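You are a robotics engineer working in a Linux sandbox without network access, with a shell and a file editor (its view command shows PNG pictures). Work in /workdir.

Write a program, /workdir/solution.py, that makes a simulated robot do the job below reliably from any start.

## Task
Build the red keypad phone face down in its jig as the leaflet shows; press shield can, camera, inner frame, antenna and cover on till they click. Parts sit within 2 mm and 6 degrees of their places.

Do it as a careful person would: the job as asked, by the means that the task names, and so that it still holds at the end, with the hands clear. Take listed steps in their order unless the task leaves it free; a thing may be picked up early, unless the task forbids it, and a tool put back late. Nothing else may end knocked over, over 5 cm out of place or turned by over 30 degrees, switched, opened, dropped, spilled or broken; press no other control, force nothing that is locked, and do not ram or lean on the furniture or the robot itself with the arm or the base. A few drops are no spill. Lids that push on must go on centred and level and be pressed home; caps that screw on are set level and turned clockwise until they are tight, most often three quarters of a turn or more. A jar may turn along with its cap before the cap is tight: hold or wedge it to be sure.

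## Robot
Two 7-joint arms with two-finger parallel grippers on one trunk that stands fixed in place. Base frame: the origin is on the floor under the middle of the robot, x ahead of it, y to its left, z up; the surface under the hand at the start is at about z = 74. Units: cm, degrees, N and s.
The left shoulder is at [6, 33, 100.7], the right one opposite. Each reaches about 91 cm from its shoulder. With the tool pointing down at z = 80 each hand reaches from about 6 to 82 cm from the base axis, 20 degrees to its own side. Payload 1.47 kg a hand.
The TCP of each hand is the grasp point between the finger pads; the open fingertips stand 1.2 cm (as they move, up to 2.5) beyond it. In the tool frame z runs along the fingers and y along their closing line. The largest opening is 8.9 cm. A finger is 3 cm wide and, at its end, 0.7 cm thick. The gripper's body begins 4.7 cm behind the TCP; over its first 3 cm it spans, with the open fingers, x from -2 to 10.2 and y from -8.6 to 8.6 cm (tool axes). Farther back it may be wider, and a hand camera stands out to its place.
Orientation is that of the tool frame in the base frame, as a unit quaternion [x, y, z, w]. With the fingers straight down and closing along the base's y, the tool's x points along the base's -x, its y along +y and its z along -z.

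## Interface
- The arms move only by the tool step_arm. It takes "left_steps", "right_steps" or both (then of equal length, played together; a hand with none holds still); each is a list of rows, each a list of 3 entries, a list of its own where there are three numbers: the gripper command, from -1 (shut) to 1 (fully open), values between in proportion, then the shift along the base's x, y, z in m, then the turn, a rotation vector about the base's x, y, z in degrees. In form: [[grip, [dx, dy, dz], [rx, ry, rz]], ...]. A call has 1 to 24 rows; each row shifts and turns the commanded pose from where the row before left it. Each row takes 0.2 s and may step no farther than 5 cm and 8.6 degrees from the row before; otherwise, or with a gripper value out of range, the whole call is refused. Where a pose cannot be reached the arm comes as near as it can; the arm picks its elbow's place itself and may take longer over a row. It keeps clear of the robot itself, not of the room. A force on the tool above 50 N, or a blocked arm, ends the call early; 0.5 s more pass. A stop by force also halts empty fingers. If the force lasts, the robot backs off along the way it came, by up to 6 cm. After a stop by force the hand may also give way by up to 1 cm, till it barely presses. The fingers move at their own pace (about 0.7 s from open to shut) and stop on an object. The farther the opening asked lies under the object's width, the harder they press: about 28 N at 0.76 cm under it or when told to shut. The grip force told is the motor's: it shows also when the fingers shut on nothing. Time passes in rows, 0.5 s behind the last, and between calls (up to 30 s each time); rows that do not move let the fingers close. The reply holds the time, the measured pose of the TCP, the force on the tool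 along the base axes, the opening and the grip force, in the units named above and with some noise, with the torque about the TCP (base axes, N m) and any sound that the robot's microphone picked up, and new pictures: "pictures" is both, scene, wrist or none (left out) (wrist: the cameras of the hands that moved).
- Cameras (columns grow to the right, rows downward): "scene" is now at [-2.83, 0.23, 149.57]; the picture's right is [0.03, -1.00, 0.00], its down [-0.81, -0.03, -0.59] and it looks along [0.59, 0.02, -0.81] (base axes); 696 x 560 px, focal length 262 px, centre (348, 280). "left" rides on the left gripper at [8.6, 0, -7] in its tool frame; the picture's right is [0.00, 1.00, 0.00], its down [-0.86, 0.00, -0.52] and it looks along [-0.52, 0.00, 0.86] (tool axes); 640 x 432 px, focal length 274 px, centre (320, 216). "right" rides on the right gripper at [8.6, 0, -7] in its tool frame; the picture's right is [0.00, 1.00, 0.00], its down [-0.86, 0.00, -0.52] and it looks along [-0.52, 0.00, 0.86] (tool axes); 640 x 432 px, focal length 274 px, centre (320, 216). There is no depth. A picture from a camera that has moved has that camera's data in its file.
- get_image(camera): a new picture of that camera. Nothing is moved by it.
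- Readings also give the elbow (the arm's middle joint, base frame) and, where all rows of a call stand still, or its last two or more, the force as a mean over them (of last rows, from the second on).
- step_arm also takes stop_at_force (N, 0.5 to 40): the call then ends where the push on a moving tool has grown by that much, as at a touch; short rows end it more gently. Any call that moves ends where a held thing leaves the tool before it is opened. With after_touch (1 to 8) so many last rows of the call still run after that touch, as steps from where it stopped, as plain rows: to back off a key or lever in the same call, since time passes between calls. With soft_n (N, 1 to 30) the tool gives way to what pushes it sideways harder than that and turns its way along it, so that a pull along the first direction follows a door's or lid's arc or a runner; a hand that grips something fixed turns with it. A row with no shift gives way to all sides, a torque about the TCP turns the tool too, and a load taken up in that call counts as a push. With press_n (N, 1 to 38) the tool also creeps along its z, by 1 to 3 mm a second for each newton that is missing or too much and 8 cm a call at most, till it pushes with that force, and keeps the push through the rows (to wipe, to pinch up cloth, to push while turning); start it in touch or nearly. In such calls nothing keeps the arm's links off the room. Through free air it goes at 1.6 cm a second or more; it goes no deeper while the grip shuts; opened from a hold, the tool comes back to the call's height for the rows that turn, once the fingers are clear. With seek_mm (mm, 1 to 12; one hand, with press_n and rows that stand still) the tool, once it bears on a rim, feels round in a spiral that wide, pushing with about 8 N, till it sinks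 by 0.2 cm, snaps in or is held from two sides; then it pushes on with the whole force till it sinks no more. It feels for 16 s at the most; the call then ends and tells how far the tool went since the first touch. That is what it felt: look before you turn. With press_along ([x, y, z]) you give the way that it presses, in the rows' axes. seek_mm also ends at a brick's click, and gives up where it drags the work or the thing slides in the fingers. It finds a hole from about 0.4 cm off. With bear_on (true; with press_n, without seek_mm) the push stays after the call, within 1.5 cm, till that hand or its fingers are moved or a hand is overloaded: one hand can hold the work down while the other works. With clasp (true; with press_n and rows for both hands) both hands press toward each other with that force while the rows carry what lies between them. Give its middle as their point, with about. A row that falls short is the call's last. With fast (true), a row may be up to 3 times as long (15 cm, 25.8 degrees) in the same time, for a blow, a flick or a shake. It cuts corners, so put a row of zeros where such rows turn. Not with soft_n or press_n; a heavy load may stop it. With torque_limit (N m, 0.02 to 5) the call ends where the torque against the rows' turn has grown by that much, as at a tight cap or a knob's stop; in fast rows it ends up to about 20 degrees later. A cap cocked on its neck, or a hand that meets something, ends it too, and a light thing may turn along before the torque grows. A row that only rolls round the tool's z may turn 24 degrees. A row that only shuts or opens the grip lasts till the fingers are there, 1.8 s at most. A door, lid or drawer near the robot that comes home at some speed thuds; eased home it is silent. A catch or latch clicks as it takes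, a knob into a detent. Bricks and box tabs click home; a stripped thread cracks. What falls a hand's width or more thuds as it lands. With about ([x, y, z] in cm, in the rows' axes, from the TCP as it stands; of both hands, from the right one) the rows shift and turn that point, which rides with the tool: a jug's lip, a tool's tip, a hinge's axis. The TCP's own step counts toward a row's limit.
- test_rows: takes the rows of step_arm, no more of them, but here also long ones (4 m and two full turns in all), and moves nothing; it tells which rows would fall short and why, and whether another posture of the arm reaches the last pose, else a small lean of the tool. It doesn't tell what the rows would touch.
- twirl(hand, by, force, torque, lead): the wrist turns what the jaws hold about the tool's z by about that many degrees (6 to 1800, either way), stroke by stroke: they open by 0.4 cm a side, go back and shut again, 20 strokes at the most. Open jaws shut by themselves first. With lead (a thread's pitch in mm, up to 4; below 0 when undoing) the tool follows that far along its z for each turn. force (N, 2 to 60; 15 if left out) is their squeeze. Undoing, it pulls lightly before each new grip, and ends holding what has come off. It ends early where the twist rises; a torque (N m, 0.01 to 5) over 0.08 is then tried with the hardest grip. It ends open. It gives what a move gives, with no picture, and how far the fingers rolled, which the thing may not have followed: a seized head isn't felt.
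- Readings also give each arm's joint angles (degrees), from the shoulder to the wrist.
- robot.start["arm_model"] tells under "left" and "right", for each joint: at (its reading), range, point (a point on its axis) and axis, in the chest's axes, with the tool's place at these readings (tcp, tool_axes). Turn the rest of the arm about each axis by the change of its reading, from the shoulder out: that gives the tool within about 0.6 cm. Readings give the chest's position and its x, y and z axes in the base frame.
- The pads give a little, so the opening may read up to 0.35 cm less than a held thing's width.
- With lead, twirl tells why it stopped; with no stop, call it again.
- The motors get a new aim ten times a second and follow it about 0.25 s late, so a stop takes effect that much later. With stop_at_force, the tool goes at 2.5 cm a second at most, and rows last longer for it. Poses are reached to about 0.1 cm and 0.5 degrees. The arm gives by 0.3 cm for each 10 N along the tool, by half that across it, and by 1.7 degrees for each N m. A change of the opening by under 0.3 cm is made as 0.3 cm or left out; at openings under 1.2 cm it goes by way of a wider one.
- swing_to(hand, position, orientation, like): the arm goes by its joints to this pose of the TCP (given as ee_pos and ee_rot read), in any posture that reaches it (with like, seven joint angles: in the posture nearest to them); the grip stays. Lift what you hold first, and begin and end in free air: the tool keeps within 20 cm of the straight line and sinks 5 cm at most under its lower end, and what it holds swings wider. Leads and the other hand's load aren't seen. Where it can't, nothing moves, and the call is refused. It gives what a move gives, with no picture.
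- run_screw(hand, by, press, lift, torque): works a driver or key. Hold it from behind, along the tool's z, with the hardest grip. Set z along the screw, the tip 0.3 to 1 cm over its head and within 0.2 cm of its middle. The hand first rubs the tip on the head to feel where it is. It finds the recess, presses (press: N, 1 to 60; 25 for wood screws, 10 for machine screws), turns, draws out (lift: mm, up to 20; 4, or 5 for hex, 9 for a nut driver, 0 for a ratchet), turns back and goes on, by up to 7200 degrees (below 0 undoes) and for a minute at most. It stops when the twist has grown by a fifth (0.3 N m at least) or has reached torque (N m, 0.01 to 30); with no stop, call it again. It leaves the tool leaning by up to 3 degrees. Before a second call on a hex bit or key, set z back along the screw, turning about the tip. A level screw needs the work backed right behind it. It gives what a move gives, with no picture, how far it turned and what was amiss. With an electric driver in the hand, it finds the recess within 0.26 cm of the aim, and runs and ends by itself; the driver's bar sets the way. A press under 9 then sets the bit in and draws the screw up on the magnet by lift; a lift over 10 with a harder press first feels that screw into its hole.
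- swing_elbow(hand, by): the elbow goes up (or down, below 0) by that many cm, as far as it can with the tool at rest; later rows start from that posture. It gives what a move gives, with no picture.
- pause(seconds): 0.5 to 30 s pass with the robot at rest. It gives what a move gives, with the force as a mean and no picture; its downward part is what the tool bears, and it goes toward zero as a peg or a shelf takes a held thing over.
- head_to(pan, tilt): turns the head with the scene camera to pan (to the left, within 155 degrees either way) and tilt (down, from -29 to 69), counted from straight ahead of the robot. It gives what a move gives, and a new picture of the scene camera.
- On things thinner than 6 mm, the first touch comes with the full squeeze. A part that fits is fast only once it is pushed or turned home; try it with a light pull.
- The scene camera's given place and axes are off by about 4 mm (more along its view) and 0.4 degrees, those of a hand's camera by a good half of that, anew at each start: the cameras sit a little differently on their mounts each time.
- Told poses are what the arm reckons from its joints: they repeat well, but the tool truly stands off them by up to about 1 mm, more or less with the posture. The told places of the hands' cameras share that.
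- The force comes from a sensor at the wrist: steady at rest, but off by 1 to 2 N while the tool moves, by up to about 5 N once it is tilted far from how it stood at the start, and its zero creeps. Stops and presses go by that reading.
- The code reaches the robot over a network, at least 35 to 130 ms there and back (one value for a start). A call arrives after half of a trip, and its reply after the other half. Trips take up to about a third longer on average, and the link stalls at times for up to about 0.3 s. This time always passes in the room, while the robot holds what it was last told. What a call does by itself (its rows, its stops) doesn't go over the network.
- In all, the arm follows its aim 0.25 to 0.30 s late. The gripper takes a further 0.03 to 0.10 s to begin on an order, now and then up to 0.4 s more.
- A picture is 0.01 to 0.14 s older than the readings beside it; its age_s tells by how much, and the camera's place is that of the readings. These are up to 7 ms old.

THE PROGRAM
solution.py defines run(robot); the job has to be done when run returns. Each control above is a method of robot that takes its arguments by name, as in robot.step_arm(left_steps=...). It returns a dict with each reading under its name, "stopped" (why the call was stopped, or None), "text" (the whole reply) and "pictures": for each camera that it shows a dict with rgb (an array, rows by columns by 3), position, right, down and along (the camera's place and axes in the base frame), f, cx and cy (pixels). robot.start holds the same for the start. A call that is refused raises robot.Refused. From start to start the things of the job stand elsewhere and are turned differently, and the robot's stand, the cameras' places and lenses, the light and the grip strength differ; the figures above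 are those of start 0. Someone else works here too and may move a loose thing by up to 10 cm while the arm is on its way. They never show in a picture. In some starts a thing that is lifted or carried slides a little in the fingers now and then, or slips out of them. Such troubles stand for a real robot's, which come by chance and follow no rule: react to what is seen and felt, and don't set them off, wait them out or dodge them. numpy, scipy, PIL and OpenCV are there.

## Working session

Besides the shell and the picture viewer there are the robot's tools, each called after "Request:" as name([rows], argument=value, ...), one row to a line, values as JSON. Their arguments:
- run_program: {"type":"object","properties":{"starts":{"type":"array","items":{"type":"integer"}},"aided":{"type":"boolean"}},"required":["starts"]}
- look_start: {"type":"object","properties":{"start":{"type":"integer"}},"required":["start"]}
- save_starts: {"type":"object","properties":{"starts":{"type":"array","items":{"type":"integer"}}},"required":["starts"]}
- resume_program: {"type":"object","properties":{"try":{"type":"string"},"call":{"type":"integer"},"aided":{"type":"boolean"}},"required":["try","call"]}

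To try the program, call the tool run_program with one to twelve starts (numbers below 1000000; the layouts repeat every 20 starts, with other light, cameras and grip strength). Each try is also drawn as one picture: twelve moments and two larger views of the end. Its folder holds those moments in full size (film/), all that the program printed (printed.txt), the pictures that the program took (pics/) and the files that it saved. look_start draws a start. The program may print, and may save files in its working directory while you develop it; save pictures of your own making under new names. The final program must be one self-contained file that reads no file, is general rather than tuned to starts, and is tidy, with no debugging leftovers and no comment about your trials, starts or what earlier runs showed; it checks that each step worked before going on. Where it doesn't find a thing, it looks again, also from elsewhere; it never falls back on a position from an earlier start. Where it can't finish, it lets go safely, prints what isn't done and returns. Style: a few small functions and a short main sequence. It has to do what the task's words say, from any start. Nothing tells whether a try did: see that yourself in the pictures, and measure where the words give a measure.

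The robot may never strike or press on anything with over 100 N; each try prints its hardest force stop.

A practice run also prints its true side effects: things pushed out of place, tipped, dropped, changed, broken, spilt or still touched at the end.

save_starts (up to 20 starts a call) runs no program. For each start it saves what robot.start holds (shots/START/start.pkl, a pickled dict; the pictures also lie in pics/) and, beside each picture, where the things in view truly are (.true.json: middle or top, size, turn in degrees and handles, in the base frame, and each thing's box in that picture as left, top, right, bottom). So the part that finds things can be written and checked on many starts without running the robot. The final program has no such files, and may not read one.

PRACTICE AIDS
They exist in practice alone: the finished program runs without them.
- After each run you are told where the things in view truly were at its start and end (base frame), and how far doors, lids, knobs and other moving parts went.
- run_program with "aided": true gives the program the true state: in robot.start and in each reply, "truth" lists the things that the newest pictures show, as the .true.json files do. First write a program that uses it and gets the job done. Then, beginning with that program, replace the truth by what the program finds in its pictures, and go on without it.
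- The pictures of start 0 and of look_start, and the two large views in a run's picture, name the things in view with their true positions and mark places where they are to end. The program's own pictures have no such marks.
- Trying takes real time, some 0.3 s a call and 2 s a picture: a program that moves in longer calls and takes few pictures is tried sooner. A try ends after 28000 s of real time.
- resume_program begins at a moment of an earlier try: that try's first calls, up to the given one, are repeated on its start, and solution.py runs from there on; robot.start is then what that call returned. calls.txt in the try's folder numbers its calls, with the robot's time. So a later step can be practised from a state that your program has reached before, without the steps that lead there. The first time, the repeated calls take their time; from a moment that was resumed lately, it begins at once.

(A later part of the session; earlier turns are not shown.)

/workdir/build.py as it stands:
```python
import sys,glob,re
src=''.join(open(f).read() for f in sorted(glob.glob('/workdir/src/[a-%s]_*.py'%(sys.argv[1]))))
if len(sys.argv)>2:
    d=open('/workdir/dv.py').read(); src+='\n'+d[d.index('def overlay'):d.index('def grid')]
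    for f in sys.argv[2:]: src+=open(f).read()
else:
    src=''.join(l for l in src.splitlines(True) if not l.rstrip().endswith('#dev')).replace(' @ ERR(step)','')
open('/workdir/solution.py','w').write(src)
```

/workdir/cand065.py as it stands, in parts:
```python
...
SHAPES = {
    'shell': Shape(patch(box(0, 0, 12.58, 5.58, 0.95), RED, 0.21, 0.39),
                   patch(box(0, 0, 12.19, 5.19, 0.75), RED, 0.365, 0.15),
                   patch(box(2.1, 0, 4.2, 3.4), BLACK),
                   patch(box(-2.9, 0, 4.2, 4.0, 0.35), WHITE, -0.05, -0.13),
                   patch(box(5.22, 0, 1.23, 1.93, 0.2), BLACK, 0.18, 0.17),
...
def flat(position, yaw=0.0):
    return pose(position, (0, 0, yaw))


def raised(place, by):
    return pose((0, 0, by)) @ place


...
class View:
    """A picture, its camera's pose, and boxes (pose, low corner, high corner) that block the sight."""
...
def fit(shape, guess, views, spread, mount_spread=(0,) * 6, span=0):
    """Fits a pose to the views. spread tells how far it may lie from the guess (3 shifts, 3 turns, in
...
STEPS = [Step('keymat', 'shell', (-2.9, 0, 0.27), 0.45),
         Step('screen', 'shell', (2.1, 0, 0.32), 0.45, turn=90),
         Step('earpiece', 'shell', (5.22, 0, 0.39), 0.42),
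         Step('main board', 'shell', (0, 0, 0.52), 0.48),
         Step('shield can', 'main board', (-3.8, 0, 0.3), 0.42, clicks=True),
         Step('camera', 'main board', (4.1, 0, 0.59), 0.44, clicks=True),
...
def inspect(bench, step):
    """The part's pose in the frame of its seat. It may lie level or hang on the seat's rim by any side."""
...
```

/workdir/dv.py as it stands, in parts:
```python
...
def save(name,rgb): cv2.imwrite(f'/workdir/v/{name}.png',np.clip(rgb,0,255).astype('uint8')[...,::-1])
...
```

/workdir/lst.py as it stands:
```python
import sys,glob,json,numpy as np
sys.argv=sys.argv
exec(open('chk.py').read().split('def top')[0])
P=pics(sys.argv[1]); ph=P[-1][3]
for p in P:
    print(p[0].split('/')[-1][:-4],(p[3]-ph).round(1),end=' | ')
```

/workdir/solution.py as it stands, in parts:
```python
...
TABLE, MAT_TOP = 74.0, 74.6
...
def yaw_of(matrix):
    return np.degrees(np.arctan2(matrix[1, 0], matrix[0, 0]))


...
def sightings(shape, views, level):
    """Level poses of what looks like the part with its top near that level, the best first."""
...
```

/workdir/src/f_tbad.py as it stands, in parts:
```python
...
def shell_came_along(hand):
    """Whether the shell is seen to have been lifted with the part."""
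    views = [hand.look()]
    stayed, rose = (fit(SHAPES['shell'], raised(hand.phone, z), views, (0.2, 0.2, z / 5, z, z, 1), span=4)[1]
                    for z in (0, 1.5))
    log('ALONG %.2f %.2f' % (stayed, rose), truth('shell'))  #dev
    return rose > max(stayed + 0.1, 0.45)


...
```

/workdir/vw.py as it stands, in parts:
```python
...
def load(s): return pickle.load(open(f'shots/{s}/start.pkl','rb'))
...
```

```bash
cd /workdir; sed -i 's/return rose > max(stayed + 0.1, 0.45)/return rose > max(stayed + 0.1, 0.4)/' src/f_tbad.py; python build.py g; awk 'length>120' solution.py; grep -n "log(\|#dev\|truth\|show(\|open(" solution.py; cp solution.py cand071.py; cp -r src src_old071; diff cand065.py solution.py; cat > t28.py <<'E'
from solution import *
import json,types
def view(f):
    j=json.load(open(f+'.json')); j['rgb']=cv2.imread(f+'.png')[...,::-1]; return View(j)
for ids in ((488,490),(536,538)):
    views=[view('runs/065_start134/pics/%d_right'%i) for i in ids]
    board=fit(SHAPES['main board'],flat((44,-6,75.92)),views,(.3,.3,.2,0,0,1),span=8)[0]
    step=STEPS[6]; hand=types.SimpleNamespace(phone=raised(board,-.52))
    b=types.SimpleNamespace(active=hand,seats={'shell':np.eye(4),'main board':flat((0,0,.52))},stereo=lambda a:views,seat_of=lambda s:board@flat(s.seat))
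    try: print(ids,inspect(b,step)[:3,3].round(2))
    except Trouble as e: print(ids,'Trouble',e)
v=view('runs/065_start123/pics/097_left'); shell=fit(SHAPES['shell'],flat((44,4,75.4)),[v,view('runs/065_start123/pics/094_left')],(.3,.3,.2,0,0,1),span=8)[0]
for z in (0,-1.5): print(z,shell_came_along(types.SimpleNamespace(look=lambda:v,phone=raised(shell,z))))
E
python t28.py
```

```text
1107a1108,1115
> def shell_came_along(hand):
>     """Whether the shell is seen to have been lifted with the part."""
>     views = [hand.look()]
>     stayed, rose = (fit(SHAPES['shell'], raised(hand.phone, z), views, (0.2, 0.2, z / 5, z, z, 1), span=4)[1]
>                     for z in (0, 1.5))
>     return rose > max(stayed + 0.1, 0.4)
> 
> 
1132a1141,1142
>             if step.base == 'shell' and not shape.is_thin and is_over_jig(hand.phone, part) and shell_came_along(hand):
>                 raise Trouble('the shell came along with it')
1226,1227c1236,1237
< def inspect(bench, step):
<     """The part's pose in the frame of its seat. It may lie level or hang on the seat's rim by any side."""
---
> def inspect(bench, step, before=np.eye(4)):
>     """The part's pose in the frame of its seat. It may lie as before, level, or on the seat's rim by any side."""
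1231c1241
<     starts = [raised(seat, 0.03), raised(seat, RIM)]
---
>     starts = [raised(seat, 0.03), raised(seat, RIM)] + [seat @ before] * int(apart(before, np.eye(4)) > 0.3)
1278c1288
< def seat(bench, step):
---
> def seat(bench, step, off):
1282c1292
<         off = inspect(bench, step)
---
>         off = inspect(bench, step, off)
1296a1307,1308
>             if step.name == 'sim card':
>                 inspect(bench, step)    # it is so thin that the fingers feel little difference if it is gone
1302,1304c1314,1317
< def lies_at_seat(bench, step, part):
<     off = inv(bench.seat_of(step)) @ grasp_for(bench, step, part)[0]
<     return np.linalg.norm(off[:2, 3]) < 0.4 and abs(yaw_of(off)) < 8
---
> def lies_at_seat(step, off):
>     """Whether a part can be stroked in from where it lies. The shell's wall leaves no room to take the keymat."""
>     farthest, turn = (1.6, 20) if step.name == 'keymat' else (0.4, 8)
>     return apart(off, np.eye(4)) < farthest and abs(yaw_of(off)) < turn
1315c1328
<             again = times_at(part, places)
---
>             again, off = times_at(part, places), inv(bench.seat_of(step)) @ grasp_for(bench, step, part)[0]
1317c1330
<             if again % 2 or not lies_at_seat(bench, step, part):
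---
>             if again % 2 or not lies_at_seat(step, off):
1321c1334,1335
<             seat(bench, step)
---
>                 off = np.eye(4)
>             seat(bench, step, off)
(488, 490) [ 0.01 -0.16  0.02]
(536, 538) Trouble it was not seen in its place
0 False
-1.5 True
```

Request:
run_program(starts=[140,141,142,143,144,145,146,147,148,149], aided=false)

```text
start 140: the program ran to its end; ended at 1262 s after 829 calls; force stops 0; side effects: none; picture: runs/071_start140/film.png
truly, at the start (base frame, cm): gold earpiece middle [52.0, -24.5, 75.5], turned -90.0 degrees; small screen middle [41.0, 12.5, 75.5], turned -90.0 degrees; white keymat middle [43.0, -16.5, 75.5], turned -90.0 degrees; green main board middle [54.5, 12.5, 75.5], turned -90.0 degrees; blue vibration motor middle [59.0, -24.5, 75.6], turned -90.0 degrees; yellow sim card middle [44.5, -25.0, 75.3], turned -90.0 degrees; round loudspeaker middle [52.0, -16.5, 75.5], turned -90.0 degrees; white battery pack middle [41.0, 4.0, 75.5], turned -90.0 degrees; shield can middle [59.0, -16.5, 75.2], turned -90.0 degrees; square camera middle [66.5, -22.1, 74.8], turned 137.0 degrees; grey inner frame middle [54.5, 4.0, 75.0], turned -90.0 degrees; orange antenna middle [59.0, -32.0, 75.5], turned -90.0 degrees; red battery cover middle [49.9, 25.2, 75.4], turned 81.0 degrees; blue job board middle [50.0, -6.0, 75.9], turned -90.0 degrees; red face shell middle [54.0, -6.0, 75.9], turned -90.0 degrees; keypad phone leaflet middle [79.3, -5.4, 87.3], turned -91.0 degrees
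truly, at the end (base frame, cm): red battery cover middle [54.1, -6.0, 76.4], turned -90.0 degrees; white usb lead middle [58.7, 55.3, 74.2]; white wide usb plug middle [56.6, 64.8, 74.4], turned 0.0 degrees
battery: it did not go into its seat
The phone is built.

start 141: the program ran to its end; ended at 1065 s after 727 calls; force stops 0; side effects: none; picture: runs/071_start141/film.png
truly, at the start (base frame, cm): gold earpiece middle [52.0, -19.5, 75.5], turned -90.0 degrees; small screen middle [41.0, 17.5, 75.5], turned -90.0 degrees; white keymat middle [43.0, -11.5, 75.5], turned -90.0 degrees; green main board middle [54.5, 17.5, 75.5], turned -90.0 degrees; blue vibration motor middle [59.0, -19.5, 75.6], turned -90.0 degrees; yellow sim card middle [44.5, -20.0, 75.3], turned -90.0 degrees; round loudspeaker middle [52.0, -11.5, 75.5], turned -90.0 degrees; white battery pack middle [41.0, 9.0, 75.5], turned -90.0 degrees; shield can middle [59.0, -11.5, 75.2], turned -90.0 degrees; square camera middle [56.2, -26.7, 75.0], turned 30.0 degrees; grey inner frame middle [54.5, 9.0, 75.0], turned -90.0 degrees; orange antenna middle [59.0, -27.0, 75.5], turned -90.0 degrees; red battery cover middle [60.8, 29.0, 75.4], turned 78.0 degrees; red face shell middle [54.0, -1.0, 75.9], turned -90.0 degrees; blue job board middle [50.0, -1.0, 75.9], turned -90.0 degrees; keypad phone leaflet middle [80.7, -6.4, 87.3], turned -96.0 degrees
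truly, at the end (base frame, cm): red battery cover middle [54.0, -1.0, 76.4], turned -90.0 degrees; white usb lead middle [58.7, 60.3, 74.2]; white wide usb plug middle [56.6, 69.8, 74.4], turned 0.0 degrees
inner frame: something is in the way of the fingers
inner frame: something is in the way of the fingers
The phone is built.

start 142: the program ran to its end; ended at 890 s after 619 calls; force stops 0; side effects: none; picture: runs/071_start142/film.png
truly, at the start (base frame, cm): gold earpiece middle [47.0, -24.5, 75.5], turned -90.0 degrees; small screen middle [36.0, 12.5, 75.5], turned -90.0 degrees; white keymat middle [38.0, -16.5, 75.5], turned -90.0 degrees; green main board middle [49.5, 12.5, 75.5], turned -90.0 degrees; blue vibration motor middle [54.0, -24.5, 75.6], turned -90.0 degrees; yellow sim card middle [39.5, -25.0, 75.3], turned -90.0 degrees; round loudspeaker middle [47.0, -16.5, 75.5], turned -90.0 degrees; white battery pack middle [36.0, 4.0, 75.5], turned -90.0 degrees; shield can middle [54.0, -16.5, 75.2], turned -90.0 degrees; square camera middle [33.7, -8.9, 75.0], turned -37.0 degrees; grey inner frame middle [49.5, 4.0, 75.0], turned -90.0 degrees; orange antenna middle [54.0, -32.0, 75.5], turned -90.0 degrees; red battery cover middle [46.4, 26.0, 75.4], turned 180.0 degrees; blue job board middle [45.0, -6.0, 75.9], turned -90.0 degrees; red face shell middle [49.0, -6.0, 75.9], turned -90.0 degrees; keypad phone leaflet middle [73.6, 4.3, 87.3], turned -88.0 degrees
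truly, at the end (base frame, cm): red battery cover middle [49.0, -6.0, 76.4], turned -90.0 degrees; white usb lead middle [53.7, 55.3, 74.2]; white wide usb plug middle [51.6, 64.7, 74.4], turned 0.0 degrees; white small usb plug middle [55.8, 64.7, 74.4], turned 0.0 degrees
The phone is built.

start 143: the program ran to its end; ended at 992 s after 658 calls; force stops 0; side effects: none; picture: runs/071_start143/film.png
truly, at the start (base frame, cm): gold earpiece middle [42.0, -14.5, 75.5], turned -90.0 degrees; small screen middle [31.0, 22.5, 75.5], turned -90.0 degrees; white keymat middle [33.0, -6.5, 75.5], turned -90.0 degrees; green main board middle [44.5, 22.5, 75.5], turned -90.0 degrees; blue vibration motor middle [49.0, -14.5, 75.6], turned -90.0 degrees; yellow sim card middle [34.5, -15.0, 75.3], turned -90.0 degrees; round loudspeaker middle [42.0, -6.5, 75.5], turned -90.0 degrees; white battery pack middle [31.0, 14.0, 75.5], turned -90.0 degrees; shield can middle [49.0, -6.5, 75.2], turned -90.0 degrees; square camera middle [53.6, -9.6, 75.0], turned -133.0 degrees; grey inner frame middle [48.1, 14.5, 75.0], turned -102.0 degrees; orange antenna middle [49.0, -22.0, 75.5], turned -90.0 degrees; red battery cover middle [51.6, 36.4, 75.4], turned 138.0 degrees; red face shell middle [44.0, 4.0, 75.9], turned -90.0 degrees; blue job board middle [40.0, 4.0, 75.9], turned -90.0 degrees; keypad phone leaflet middle [70.9, -0.2, 87.3], turned -94.0 degrees
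truly, at the end (base frame, cm): red battery cover middle [44.0, 4.0, 76.4], turned -90.0 degrees; white usb lead middle [48.7, 65.3, 74.2]; white wide usb plug middle [46.6, 74.8, 74.4], turned 0.0 degrees; white small usb plug middle [50.8, 74.7, 74.4], turned 0.0 degrees
The phone is built.

start 144: the program ran to its end; ended at 981 s after 660 calls; force stops 0; side effects: none; picture: runs/071_start144/film.png
truly, at the start (base frame, cm): gold earpiece middle [42.0, -9.5, 75.5], turned -90.0 degrees; small screen middle [31.0, 27.5, 75.5], turned -90.0 degrees; white keymat middle [33.0, -1.5, 75.5], turned -90.0 degrees; green main board middle [44.5, 27.5, 75.5], turned -90.0 degrees; blue vibration motor middle [49.0, -9.5, 75.6], turned -90.0 degrees; yellow sim card middle [34.5, -10.0, 75.3], turned -90.0 degrees; round loudspeaker middle [42.0, -1.5, 75.5], turned -90.0 degrees; white battery pack middle [31.0, 19.0, 75.5], turned -90.0 degrees; shield can middle [49.0, -1.5, 75.2], turned -90.0 degrees; square camera middle [26.4, -8.9, 75.0], turned -42.0 degrees; grey inner frame middle [51.7, 36.6, 75.0], turned -71.0 degrees; orange antenna middle [49.0, -17.0, 75.5], turned -90.0 degrees; red battery cover middle [33.2, 38.1, 75.4], turned -153.0 degrees; red face shell middle [44.0, 9.0, 75.9], turned -90.0 degrees; keypad phone leaflet middle [68.8, 6.1, 87.3], turned -91.0 degrees; blue job board middle [40.0, 9.0, 75.9], turned -90.0 degrees
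truly, at the end (base frame, cm): red battery cover middle [44.0, 9.0, 76.4], turned -90.0 degrees; white usb lead middle [48.7, 70.3, 74.2]; white wide usb plug middle [46.6, 79.7, 74.4], turned 0.0 degrees; white small usb plug middle [50.8, 79.7, 74.4], turned 0.0 degrees
The phone is built.

start 145: the program ran to its end; ended at 1403 s after 912 calls; force stops 0; side effects: none; picture: runs/071_start145/film.png
truly, at the start (base frame, cm): gold earpiece middle [57.0, -24.5, 75.5], turned -90.0 degrees; small screen middle [46.0, 12.5, 75.5], turned -90.0 degrees; white keymat middle [48.0, -16.5, 75.5], turned -90.0 degrees; green main board middle [59.5, 12.5, 75.5], turned -90.0 degrees; blue vibration motor middle [64.0, -24.5, 75.6], turned -90.0 degrees; yellow sim card middle [49.5, -25.0, 75.3], turned -90.0 degrees; round loudspeaker middle [57.0, -16.5, 75.5], turned -90.0 degrees; white battery pack middle [46.0, 4.0, 75.5], turned -90.0 degrees; shield can middle [64.0, -16.5, 75.2], turned -90.0 degrees; square camera middle [43.3, -6.2, 75.0], turned 83.0 degrees; grey inner frame middle [59.5, 4.0, 75.0], turned -90.0 degrees; orange antenna middle [64.0, -32.0, 75.5], turned -90.0 degrees; red battery cover middle [63.8, 28.5, 75.3], turned -179.0 degrees; blue job board middle [55.0, -6.0, 75.9], turned -90.0 degrees; red face shell middle [59.0, -6.0, 75.9], turned -90.0 degrees
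truly, at the end (base frame, cm): blue vibration motor middle [62.9, -7.6, 76.2], turned -90.0 degrees; round loudspeaker middle [54.7, -5.5, 76.6], turned -91.0 degrees; white battery pack middle [59.1, -5.9, 76.7], turned -90.0 degrees; square camera middle [63.2, -5.9, 76.4], turned 90.0 degrees; grey inner frame middle [59.1, -5.9, 76.3], turned -90.0 degrees; orange antenna middle [64.5, -6.3, 76.7], turned -90.0 degrees; red battery cover middle [63.8, 28.5, 75.3], turned -179.0 degrees; white usb lead middle [63.7, 55.3, 74.2]; white wide usb plug middle [61.6, 64.8, 74.4], turned 0.0 degrees; white small usb plug middle [65.8, 64.7, 74.4], turned 0.0 degrees
cover: the arm found no way there
cover: the arm found no way there
cover: the arm found no way there
cover: the arm found no way there
cover: the arm found no way there
cover: the arm found no way there
cover: the arm found no way there
cover: the arm found no way there
cover: the arm found no way there
cover: the arm found no way there
cover: the arm found no way there
cover: the arm found no way there
Stopped at the cover: it could not be put in. Not put in: cover

start 146: the program ran to its end; ended at 1026 s after 710 calls; force stops 0; side effects: none; picture: runs/071_start146/film.png
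truly, at the start (base frame, cm): gold earpiece middle [42.0, -19.5, 75.5], turned -90.0 degrees; small screen middle [31.0, 17.5, 75.5], turned -90.0 degrees; white keymat middle [33.0, -11.5, 75.5], turned -90.0 degrees; green main board middle [44.5, 17.5, 75.5], turned -90.0 degrees; blue vibration motor middle [49.0, -19.5, 75.6], turned -90.0 degrees; yellow sim card middle [34.5, -20.0, 75.3], turned -90.0 degrees; round loudspeaker middle [42.0, -11.5, 75.5], turned -90.0 degrees; white battery pack middle [31.0, 9.0, 75.5], turned -90.0 degrees; shield can middle [49.0, -11.5, 75.2], turned -90.0 degrees; grey inner frame middle [44.5, 9.0, 75.0], turned -90.0 degrees; orange antenna middle [49.0, -27.0, 75.5], turned -90.0 degrees; red battery cover middle [49.7, 30.0, 75.4], turned -144.0 degrees; red face shell middle [44.0, -1.0, 75.9], turned -90.0 degrees; blue job board middle [40.0, -1.0, 75.9], turned -90.0 degrees; keypad phone leaflet middle [67.9, -1.2, 87.3], turned -88.0 degrees
truly, at the end (base frame, cm): red battery cover middle [44.0, -1.0, 76.4], turned -90.0 degrees; white usb lead middle [48.7, 60.3, 74.2]; white wide usb plug middle [46.6, 69.8, 74.4], turned 0.0 degrees; white small usb plug middle [50.8, 69.7, 74.4], turned 0.0 degrees
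The phone is built.

start 147: the program ran to its end; ended at 1502 s after 941 calls; force stops 0; side effects: none; picture: runs/071_start147/film.png
truly, at the start (base frame, cm): gold earpiece middle [42.0, -14.5, 75.5], turned -90.0 degrees; small screen middle [31.0, 22.5, 75.5], turned -90.0 degrees; white keymat middle [33.0, -6.5, 75.5], turned -90.0 degrees; green main board middle [44.5, 22.5, 75.5], turned -90.0 degrees; blue vibration motor middle [49.0, -14.5, 75.6], turned -90.0 degrees; yellow sim card middle [34.5, -15.0, 75.3], turned -90.0 degrees; round loudspeaker middle [42.0, -6.5, 75.5], turned -90.0 degrees; white battery pack middle [31.0, 14.0, 75.5], turned -90.0 degrees; shield can middle [49.0, -6.5, 75.2], turned -90.0 degrees; grey inner frame middle [48.3, 13.7, 75.0], turned -103.0 degrees; orange antenna middle [49.0, -22.0, 75.5], turned -90.0 degrees; red battery cover middle [44.6, 34.1, 75.4], turned 69.0 degrees; red face shell middle [44.0, 4.0, 75.9], turned -90.0 degrees; blue job board middle [40.0, 4.0, 75.9], turned -90.0 degrees; keypad phone leaflet middle [70.7, 1.6, 87.3], turned -98.0 degrees
truly, at the end (base frame, cm): green main board middle [44.1, 4.0, 76.0], turned -90.0 degrees; yellow sim card middle [34.5, -15.0, 75.3], turned -90.0 degrees; round loudspeaker middle [42.0, -6.5, 75.5], turned -90.0 degrees; white battery pack middle [31.0, 14.0, 75.5], turned -90.0 degrees; shield can middle [40.3, 4.0, 76.1], turned -90.0 degrees; square camera middle [48.2, 3.9, 76.4], turned -90.0 degrees; grey inner frame middle [48.3, 13.7, 75.0], turned -103.0 degrees; red battery cover middle [44.6, 34.1, 75.4], turned 69.0 degrees; white usb lead middle [48.7, 65.3, 74.2]; white wide usb plug middle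 [46.6, 74.7, 74.4], turned 0.0 degrees; white small usb plug middle [50.8, 74.7, 74.4], turned 0.0 degrees
camera: it slipped out of the fingers
camera: it was not seen in its place
camera: it was not found
camera: it was not found
camera: it was not found
camera: it was not found
camera: it was not found
camera: it was not found
camera: it was not found
camera: it was not found
camera: it was not found
camera: it was not found
Stopped at the camera: it could not be put in. Not put in: camera, sim card, motor, inner frame, antenna, loudspeaker, battery, cover

start 148: the program ran to its end; ended at 1044 s after 744 calls; force stops 0; side effects: none; picture: runs/071_start148/film.png
truly, at the start (base frame, cm): gold earpiece middle [47.0, -24.5, 75.5], turned -90.0 degrees; small screen middle [36.0, 12.5, 75.5], turned -90.0 degrees; white keymat middle [38.0, -16.5, 75.5], turned -90.0 degrees; green main board middle [49.5, 12.5, 75.5], turned -90.0 degrees; blue vibration motor middle [54.0, -24.5, 75.6], turned -90.0 degrees; yellow sim card middle [39.5, -25.0, 75.3], turned -90.0 degrees; round loudspeaker middle [47.0, -16.5, 75.5], turned -90.0 degrees; white battery pack middle [36.0, 4.0, 75.5], turned -90.0 degrees; shield can middle [54.0, -16.5, 75.2], turned -90.0 degrees; square camera middle [28.6, -10.9, 74.8], turned -32.0 degrees; grey inner frame middle [49.5, 4.0, 75.0], turned -90.0 degrees; orange antenna middle [54.0, -32.0, 75.5], turned -90.0 degrees; red battery cover middle [54.0, 21.0, 75.4], turned 99.0 degrees; keypad phone leaflet middle [76.1, 3.5, 87.3], turned -94.0 degrees; red face shell middle [49.0, -6.0, 75.9], turned -90.0 degrees; blue job board middle [45.0, -6.0, 75.9], turned -90.0 degrees
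truly, at the end (base frame, cm): red battery cover middle [49.0, -6.0, 76.4], turned -90.0 degrees; white usb lead middle [53.7, 55.3, 74.2]; white wide usb plug middle [51.6, 64.8, 74.4], turned 0.0 degrees; white small usb plug middle [55.8, 64.7, 74.4], turned 0.0 degrees
The phone is built.

start 149: the program ran to its end; ended at 935 s after 682 calls; force stops 0; side effects: none; picture: runs/071_start149/film.png
truly, at the start (base frame, cm): gold earpiece middle [42.0, -29.5, 75.5], turned -90.0 degrees; small screen middle [31.0, 7.5, 75.5], turned -90.0 degrees; white keymat middle [33.0, -21.5, 75.5], turned -90.0 degrees; green main board middle [44.5, 7.5, 75.5], turned -90.0 degrees; blue vibration motor middle [49.0, -29.5, 75.6], turned -90.0 degrees; yellow sim card middle [34.5, -30.0, 75.3], turned -90.0 degrees; round loudspeaker middle [42.0, -21.5, 75.5], turned -90.0 degrees; white battery pack middle [31.0, -1.0, 75.5], turned -90.0 degrees; shield can middle [49.0, -21.5, 75.2], turned -90.0 degrees; square camera middle [52.7, -33.5, 75.0], turned -12.0 degrees; grey inner frame middle [47.9, 22.6, 75.0], turned -148.0 degrees; orange antenna middle [49.0, -37.0, 75.5], turned -90.0 degrees; red battery cover middle [32.2, 16.9, 75.4], turned 111.0 degrees; red face shell middle [44.0, -11.0, 75.9], turned -90.0 degrees; blue job board middle [40.0, -11.0, 75.9], turned -90.0 degrees; keypad phone leaflet middle [70.6, -10.8, 87.3], turned -93.0 degrees
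truly, at the end (base frame, cm): green main board middle [44.0, -10.9, 76.0], turned -90.0 degrees; blue vibration motor middle [47.9, -12.6, 76.2], turned -90.0 degrees; yellow sim card middle [44.8, -10.9, 76.0], turned -90.0 degrees; round loudspeaker middle [39.6, -10.5, 76.6], turned -91.0 degrees; white battery pack middle [44.0, -10.9, 76.7], turned -90.0 degrees; square camera middle [48.1, -10.9, 76.4], turned 0.0 degrees; grey inner frame middle [44.0, -11.0, 76.3], turned -90.0 degrees; red battery cover middle [32.2, 16.9, 75.4], turned 111.0 degrees; white usb lead middle [48.7, 50.3, 74.2]; white wide usb plug middle [46.6, 59.8, 74.4], turned 0.0 degrees; white small usb plug middle [50.8, 59.7, 74.4], turned 0.0 degrees; red face shell middle [44.0, -11.0, 75.9], turned -90.0 degrees
cover: the arm found no way there
cover: the arm found no way there
cover: the arm found no way there
cover: the arm found no way there
cover: the arm found no way there
cover: the arm found no way there
cover: the arm found no way there
cover: the arm found no way there
cover: the arm found no way there
cover: the arm found no way there
cover: the arm found no way there
cover: the arm found no way there
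Stopped at the cover: it could not be put in. Not put in: cover
```

```bash
cd /workdir; cmp solution.py cand071.py && echo same; ls -d runs/071*; python chk.py 071
```

```text
same
runs/071_start140
runs/071_start141
runs/071_start142
runs/071_start143
runs/071_start144
runs/071_start145
runs/071_start146
runs/071_start147
runs/071_start148
runs/071_start149
```

```bash
cd /workdir; cat > t29.py <<'E'
from solution import *
import json,glob,types
def view(f):
    j=json.load(open(f[:-4]+'.json')); j['rgb']=cv2.imread(f)[...,::-1]; return View(j)
for s,ph in ((145,(59,-6)),(149,(44,-11))):
    fs=sorted([f for f in glob.glob('runs/071_start%d/pics/*.png'%s) if 'scene' not in f and '/000' not in f],key=lambda f:int(f.split('/')[-1].split('_')[0]))
    c=sightings(SHAPES['cover'],[view(f) for f in fs[:4]],TABLE+1-SHAPES['cover'].low[2])
    print(s,[(p[:2,3].round(1).tolist(),round(yaw_of(p))) for p in c[:4]])
    for f in fs[-14:]:
        v=view(f); print('  ',f.split('/')[-1],v.camera[:3,3].round(1),round(np.degrees(np.arctan2(v.camera[1,2],v.camera[0,2]))))
E
python t29.py; tail -22 runs/071_start149/calls.txt | tr '\n' ';'; echo; python lst.py runs/071_start147 | tr '|' '\n' | awk 'NR>44 && NR<72' | tr '\n' '|'; grep -n "swing\|test_rows" runs/071_start149/calls.txt | tail -20 | tr '\n' ';'
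```

```text
145 []
   925_right.png [ 38.2 -43.8 100. ] 0
   927_right.png [ 53.2 -43.8  99.9] 0
   931_left.png [ 34.3 -19.9 100. ] 0
   933_left.png [ 45.2   6.2 100.1] 0
   940_left.png [51.8 -6.1 93. ] 0
   942_left.png [ 51.9 -11.2  93. ] 0
   945_left.png [ 38.2  -5.8 100.1] 0
   947_left.png [ 53.2  -5.9 100.1] 0
   951_right.png [ 38.3 -43.7 100. ] 0
   953_right.png [ 53.1 -43.8  99.9] 0
   957_left.png [ 34.1 -19.9 100. ] 1
   959_left.png [ 45.2   6.2 100. ] 0
   966_left.png [51.9 -6.2 93. ] 0
   968_left.png [ 52.  -11.2  93. ] 1
149 [([32.0, 16.6], -160)]
   672_right.png [26.7  7.5 93. ] 0
   674_right.png [22.4 12.5 92.9] 0
   681_right.png [26.7  7.5 93. ] 0
   683_right.png [22.2 12.4 92.9] 0
   690_right.png [26.7  7.5 92.9] 0
   692_right.png [22.4 12.4 93. ] 0
   700_right.png [26.8  7.5 93. ] 1
   702_right.png [22.5 12.4 92.9] 0
   709_right.png [27.   7.4 92.9] 0
   711_right.png [22.7 12.4 93. ] 0
   718_right.png [27.   7.6 93. ] 0
   720_right.png [22.8 12.6 93. ] -1
   727_right.png [27.1  7.4 93.1] 0
   729_right.png [22.6 12.4 93. ] 0
649 906.2 s step_arm;650 907.6 s step_arm;651 909.3 s step_arm;652 910.1 s step_arm;653 911.8 s step_arm;654 912.8 s step_arm;655 914.0 s step_arm;656 915.2 s step_arm;657 916.2 s step_arm;658 917.5 s step_arm;659 919.3 s step_arm;660 920.1 s step_arm;661 921.6 s step_arm;662 922.4 s step_arm;663 924.4 s step_arm;664 925.8 s step_arm;665 926.7 s step_arm;666 928.1 s step_arm;667 929.1 s step_arm;668 929.9 s swing_to;669 931.1 s step_arm;670 935.0 s swing_to;
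 300_right [-0.1 13.9 -5.1] | 302_right [-4.6 19.  -5.1] | 316_right [-0.1 13.8 -4.8] | 318_right [-4.6 18.8 -4.7] | 330_left [-17.3  13.1  -5.3] | 332_left [-21.7   8.1  -5.3] | 334_left [-10.1  23.9  -0.5] | 336_left [-14.7  18.8  -0.6] | 356_left [-9.9 23.9 -5.7] | 358_left [-14.5  18.9  -5.8] | 360_left [-10.1  23.9  -0.6] | 362_left [-14.7  18.8  -0.5] | 380_left [-9.9 23.9 -5.7] | 382_left [-14.4  18.9  -5.7] | 401_left [ 3.4 26.8  0.1] | 403_left [-1.1 21.9  0.1] | 405_left [-5.9 25.2 -5.4] | 407_left [-10.4  20.3  -5.3] | 409_left [-10.2  23.9  -0.6] | 411_left [-14.7  18.9  -0.6] | 427_left [-10.   23.9  -5.7] | 429_left [-14.4  18.9  -5.6] | 446_left [ 7.9 23.8 -4.8] | 448_left [ 3.5 18.8 -4.8] | 475_left [ 7.8 23.8 -4.5] | 477_left [ 3.4 18.8 -4.4] | 481_left [ 7.9 23.8  0. ] |2:2 2.5 s swing_to;4:4 5.4 s swing_to;11:11 15.7 s swing_to;31:31 61.0 s swing_to;47:47 90.7 s swing_to;403:403 573.6 s swing_to;450:450 643.9 s swing_to;668:668 929.9 s swing_to;670:670 935.0 s swing_to;
```

```bash
cd /workdir; cmp solution.py cand071.py && echo same; python - <<'E'
import cv2,numpy as np,glob
def g(s,k):
    fs=sorted([f for f in glob.glob('runs/071_start%d/pics/*.png'%s) if 'scene' not in f and '/000' not in f],key=lambda f:int(f.split('/')[-1].split('_')[0]))
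    f=fs[k] if k<100 else [f for f in fs if '/%d_'%k in f][0]
    im=cv2.resize(cv2.imread(f),(480,324)); cv2.putText(im,'%d %s'%(s,f.split('/')[-1]),(5,18),0,.6,(0,255,255),2); return im
ims=[g(145,1),g(145,945),g(145,947),g(145,959),g(149,0),g(149,727),g(149,729),g(147,448),g(147,475),g(147,477),g(147,481),g(147,-1)]
cv2.imwrite('v/m1.png',np.vstack([np.hstack(ims[i:i+4]) for i in (0,4,8)]))
E
```

```text
same
```

View /workdir/v/m1.png

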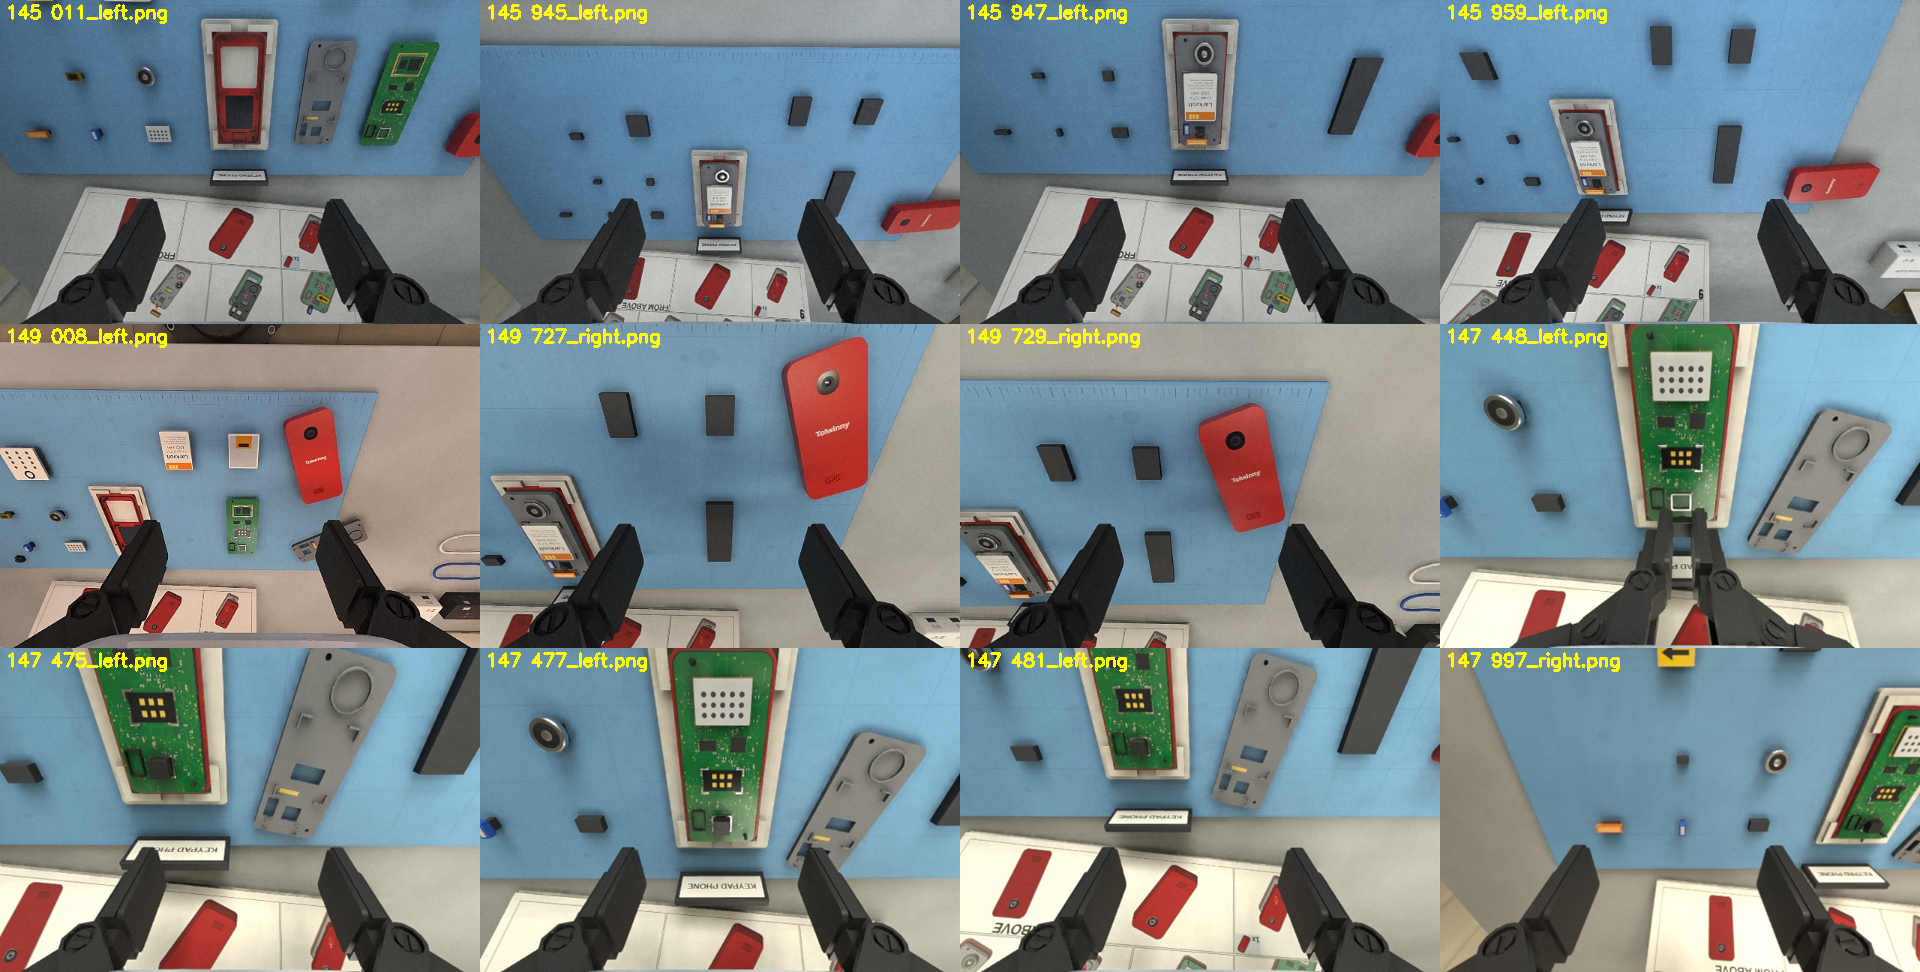

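```bash
cd /workdir && cmp solution.py cand071.py && echo same && python -m py_compile solution.py && echo compiles; wc -l solution.py; ls -la v/chk0.png v/chk1.png
```

```text
same
compiles
1368 solution.py
-rw-r--r-- 1 agent agent 1938867 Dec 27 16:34 v/chk0.png
-rw-r--r-- 1 agent agent 1455266 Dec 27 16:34 v/chk1.png
```

View /workdir/v/chk0.png

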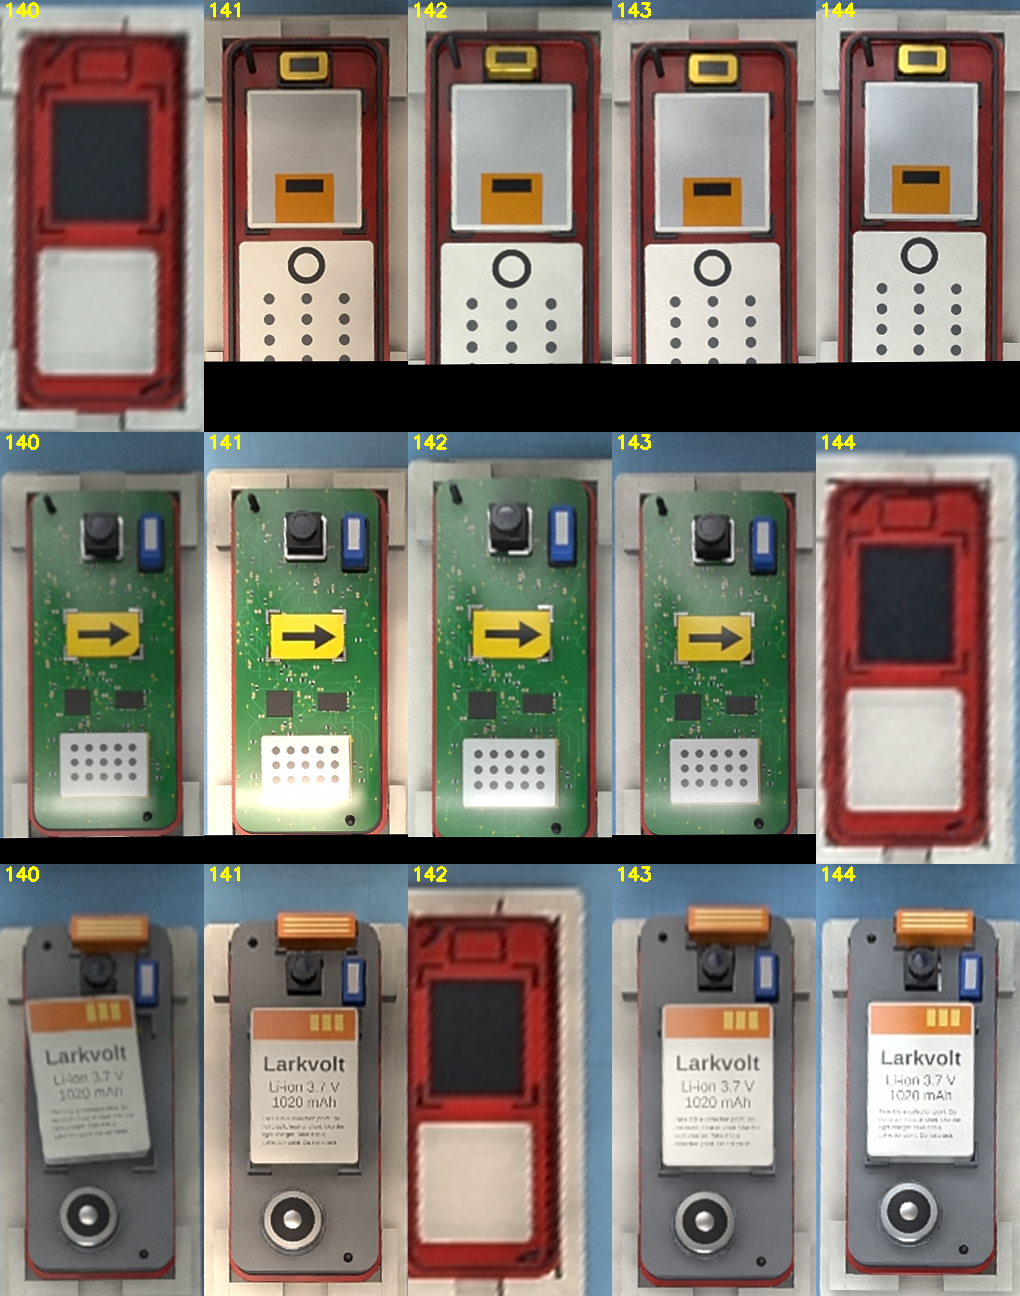

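View /workdir/v/chk1.png

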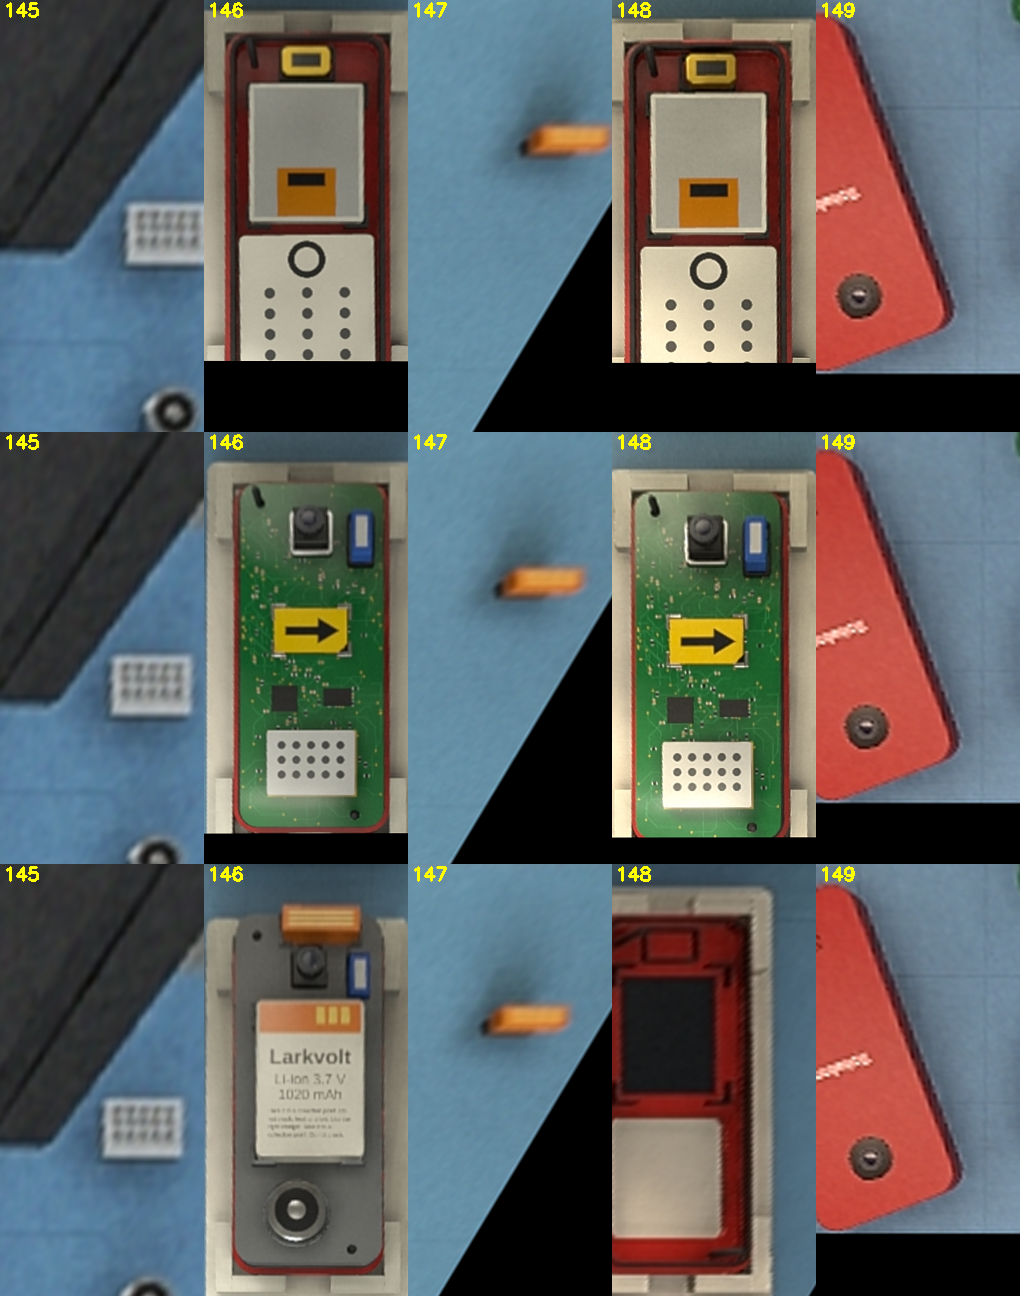

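```bash
cd /workdir; D=$(ls -d */*071*140* *071*140* */*071*/*140* 2>/dev/null | head -5); echo "$D"; ls -dt */ | head -8; grep -l "chk0\|chk%d\|chk{" *.py | head; 
```

```text
runs/071_start140
__pycache__/
runs/
src_old071/
src/
v/
src_old065/
src_old064/
src_old060/
chk.py
```

```bash
cd /workdir; for p in $(timeout 15 find . -maxdepth 4 -name printed.txt -path '*071*' | sort); do echo "== $p"; tail -n 22 $p | cut -c1-130; done | head -150
```

```text
== ./runs/071_start140/printed.txt
battery: it did not go into its seat
The phone is built.
== ./runs/071_start141/printed.txt
inner frame: something is in the way of the fingers
inner frame: something is in the way of the fingers
The phone is built.
== ./runs/071_start142/printed.txt
The phone is built.
== ./runs/071_start143/printed.txt
The phone is built.
== ./runs/071_start144/printed.txt
The phone is built.
== ./runs/071_start145/printed.txt
cover: the arm found no way there
cover: the arm found no way there
cover: the arm found no way there
cover: the arm found no way there
cover: the arm found no way there
cover: the arm found no way there
cover: the arm found no way there
cover: the arm found no way there
cover: the arm found no way there
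cover: the arm found no way there
cover: the arm found no way there
cover: the arm found no way there
Stopped at the cover: it could not be put in. Not put in: cover
== ./runs/071_start146/printed.txt
The phone is built.
== ./runs/071_start147/printed.txt
camera: it slipped out of the fingers
camera: it was not seen in its place
camera: it was not found
camera: it was not found
camera: it was not found
camera: it was not found
camera: it was not found
camera: it was not found
camera: it was not found
camera: it was not found
camera: it was not found
camera: it was not found
Stopped at the camera: it could not be put in. Not put in: camera, sim card, motor, inner frame, antenna, loudspeaker, battery, co
== ./runs/071_start148/printed.txt
The phone is built.
== ./runs/071_start149/printed.txt
cover: the arm found no way there
cover: the arm found no way there
cover: the arm found no way there
cover: the arm found no way there
cover: the arm found no way there
cover: the arm found no way there
cover: the arm found no way there
cover: the arm found no way there
cover: the arm found no way there
cover: the arm found no way there
cover: the arm found no way there
cover: the arm found no way there
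Stopped at the cover: it could not be put in. Not put in: cover
```

```bash
cd /workdir; timeout 40 python - <<'E'
import glob,os
from PIL import Image, ImageDraw
fs=sorted(glob.glob('runs/071_start140/pics/*.png')+glob.glob('runs/071_start140/pics/*.jpg'),key=lambda f:int(os.path.basename(f).split('_')[0]))
fs=[f for f in fs if 'scene' not in f][-20:]
W=Image.new('RGB',(5*400,4*270))
for i,f in enumerate(fs):
    im=Image.open(f).convert('RGB').resize((400,270)); ImageDraw.Draw(im).text((4,4),os.path.basename(f),fill=(255,255,0)); W.paste(im,(i%5*400,i//5*270))
W.save('v/bat140.png')
E
```

```text
(no output)
```

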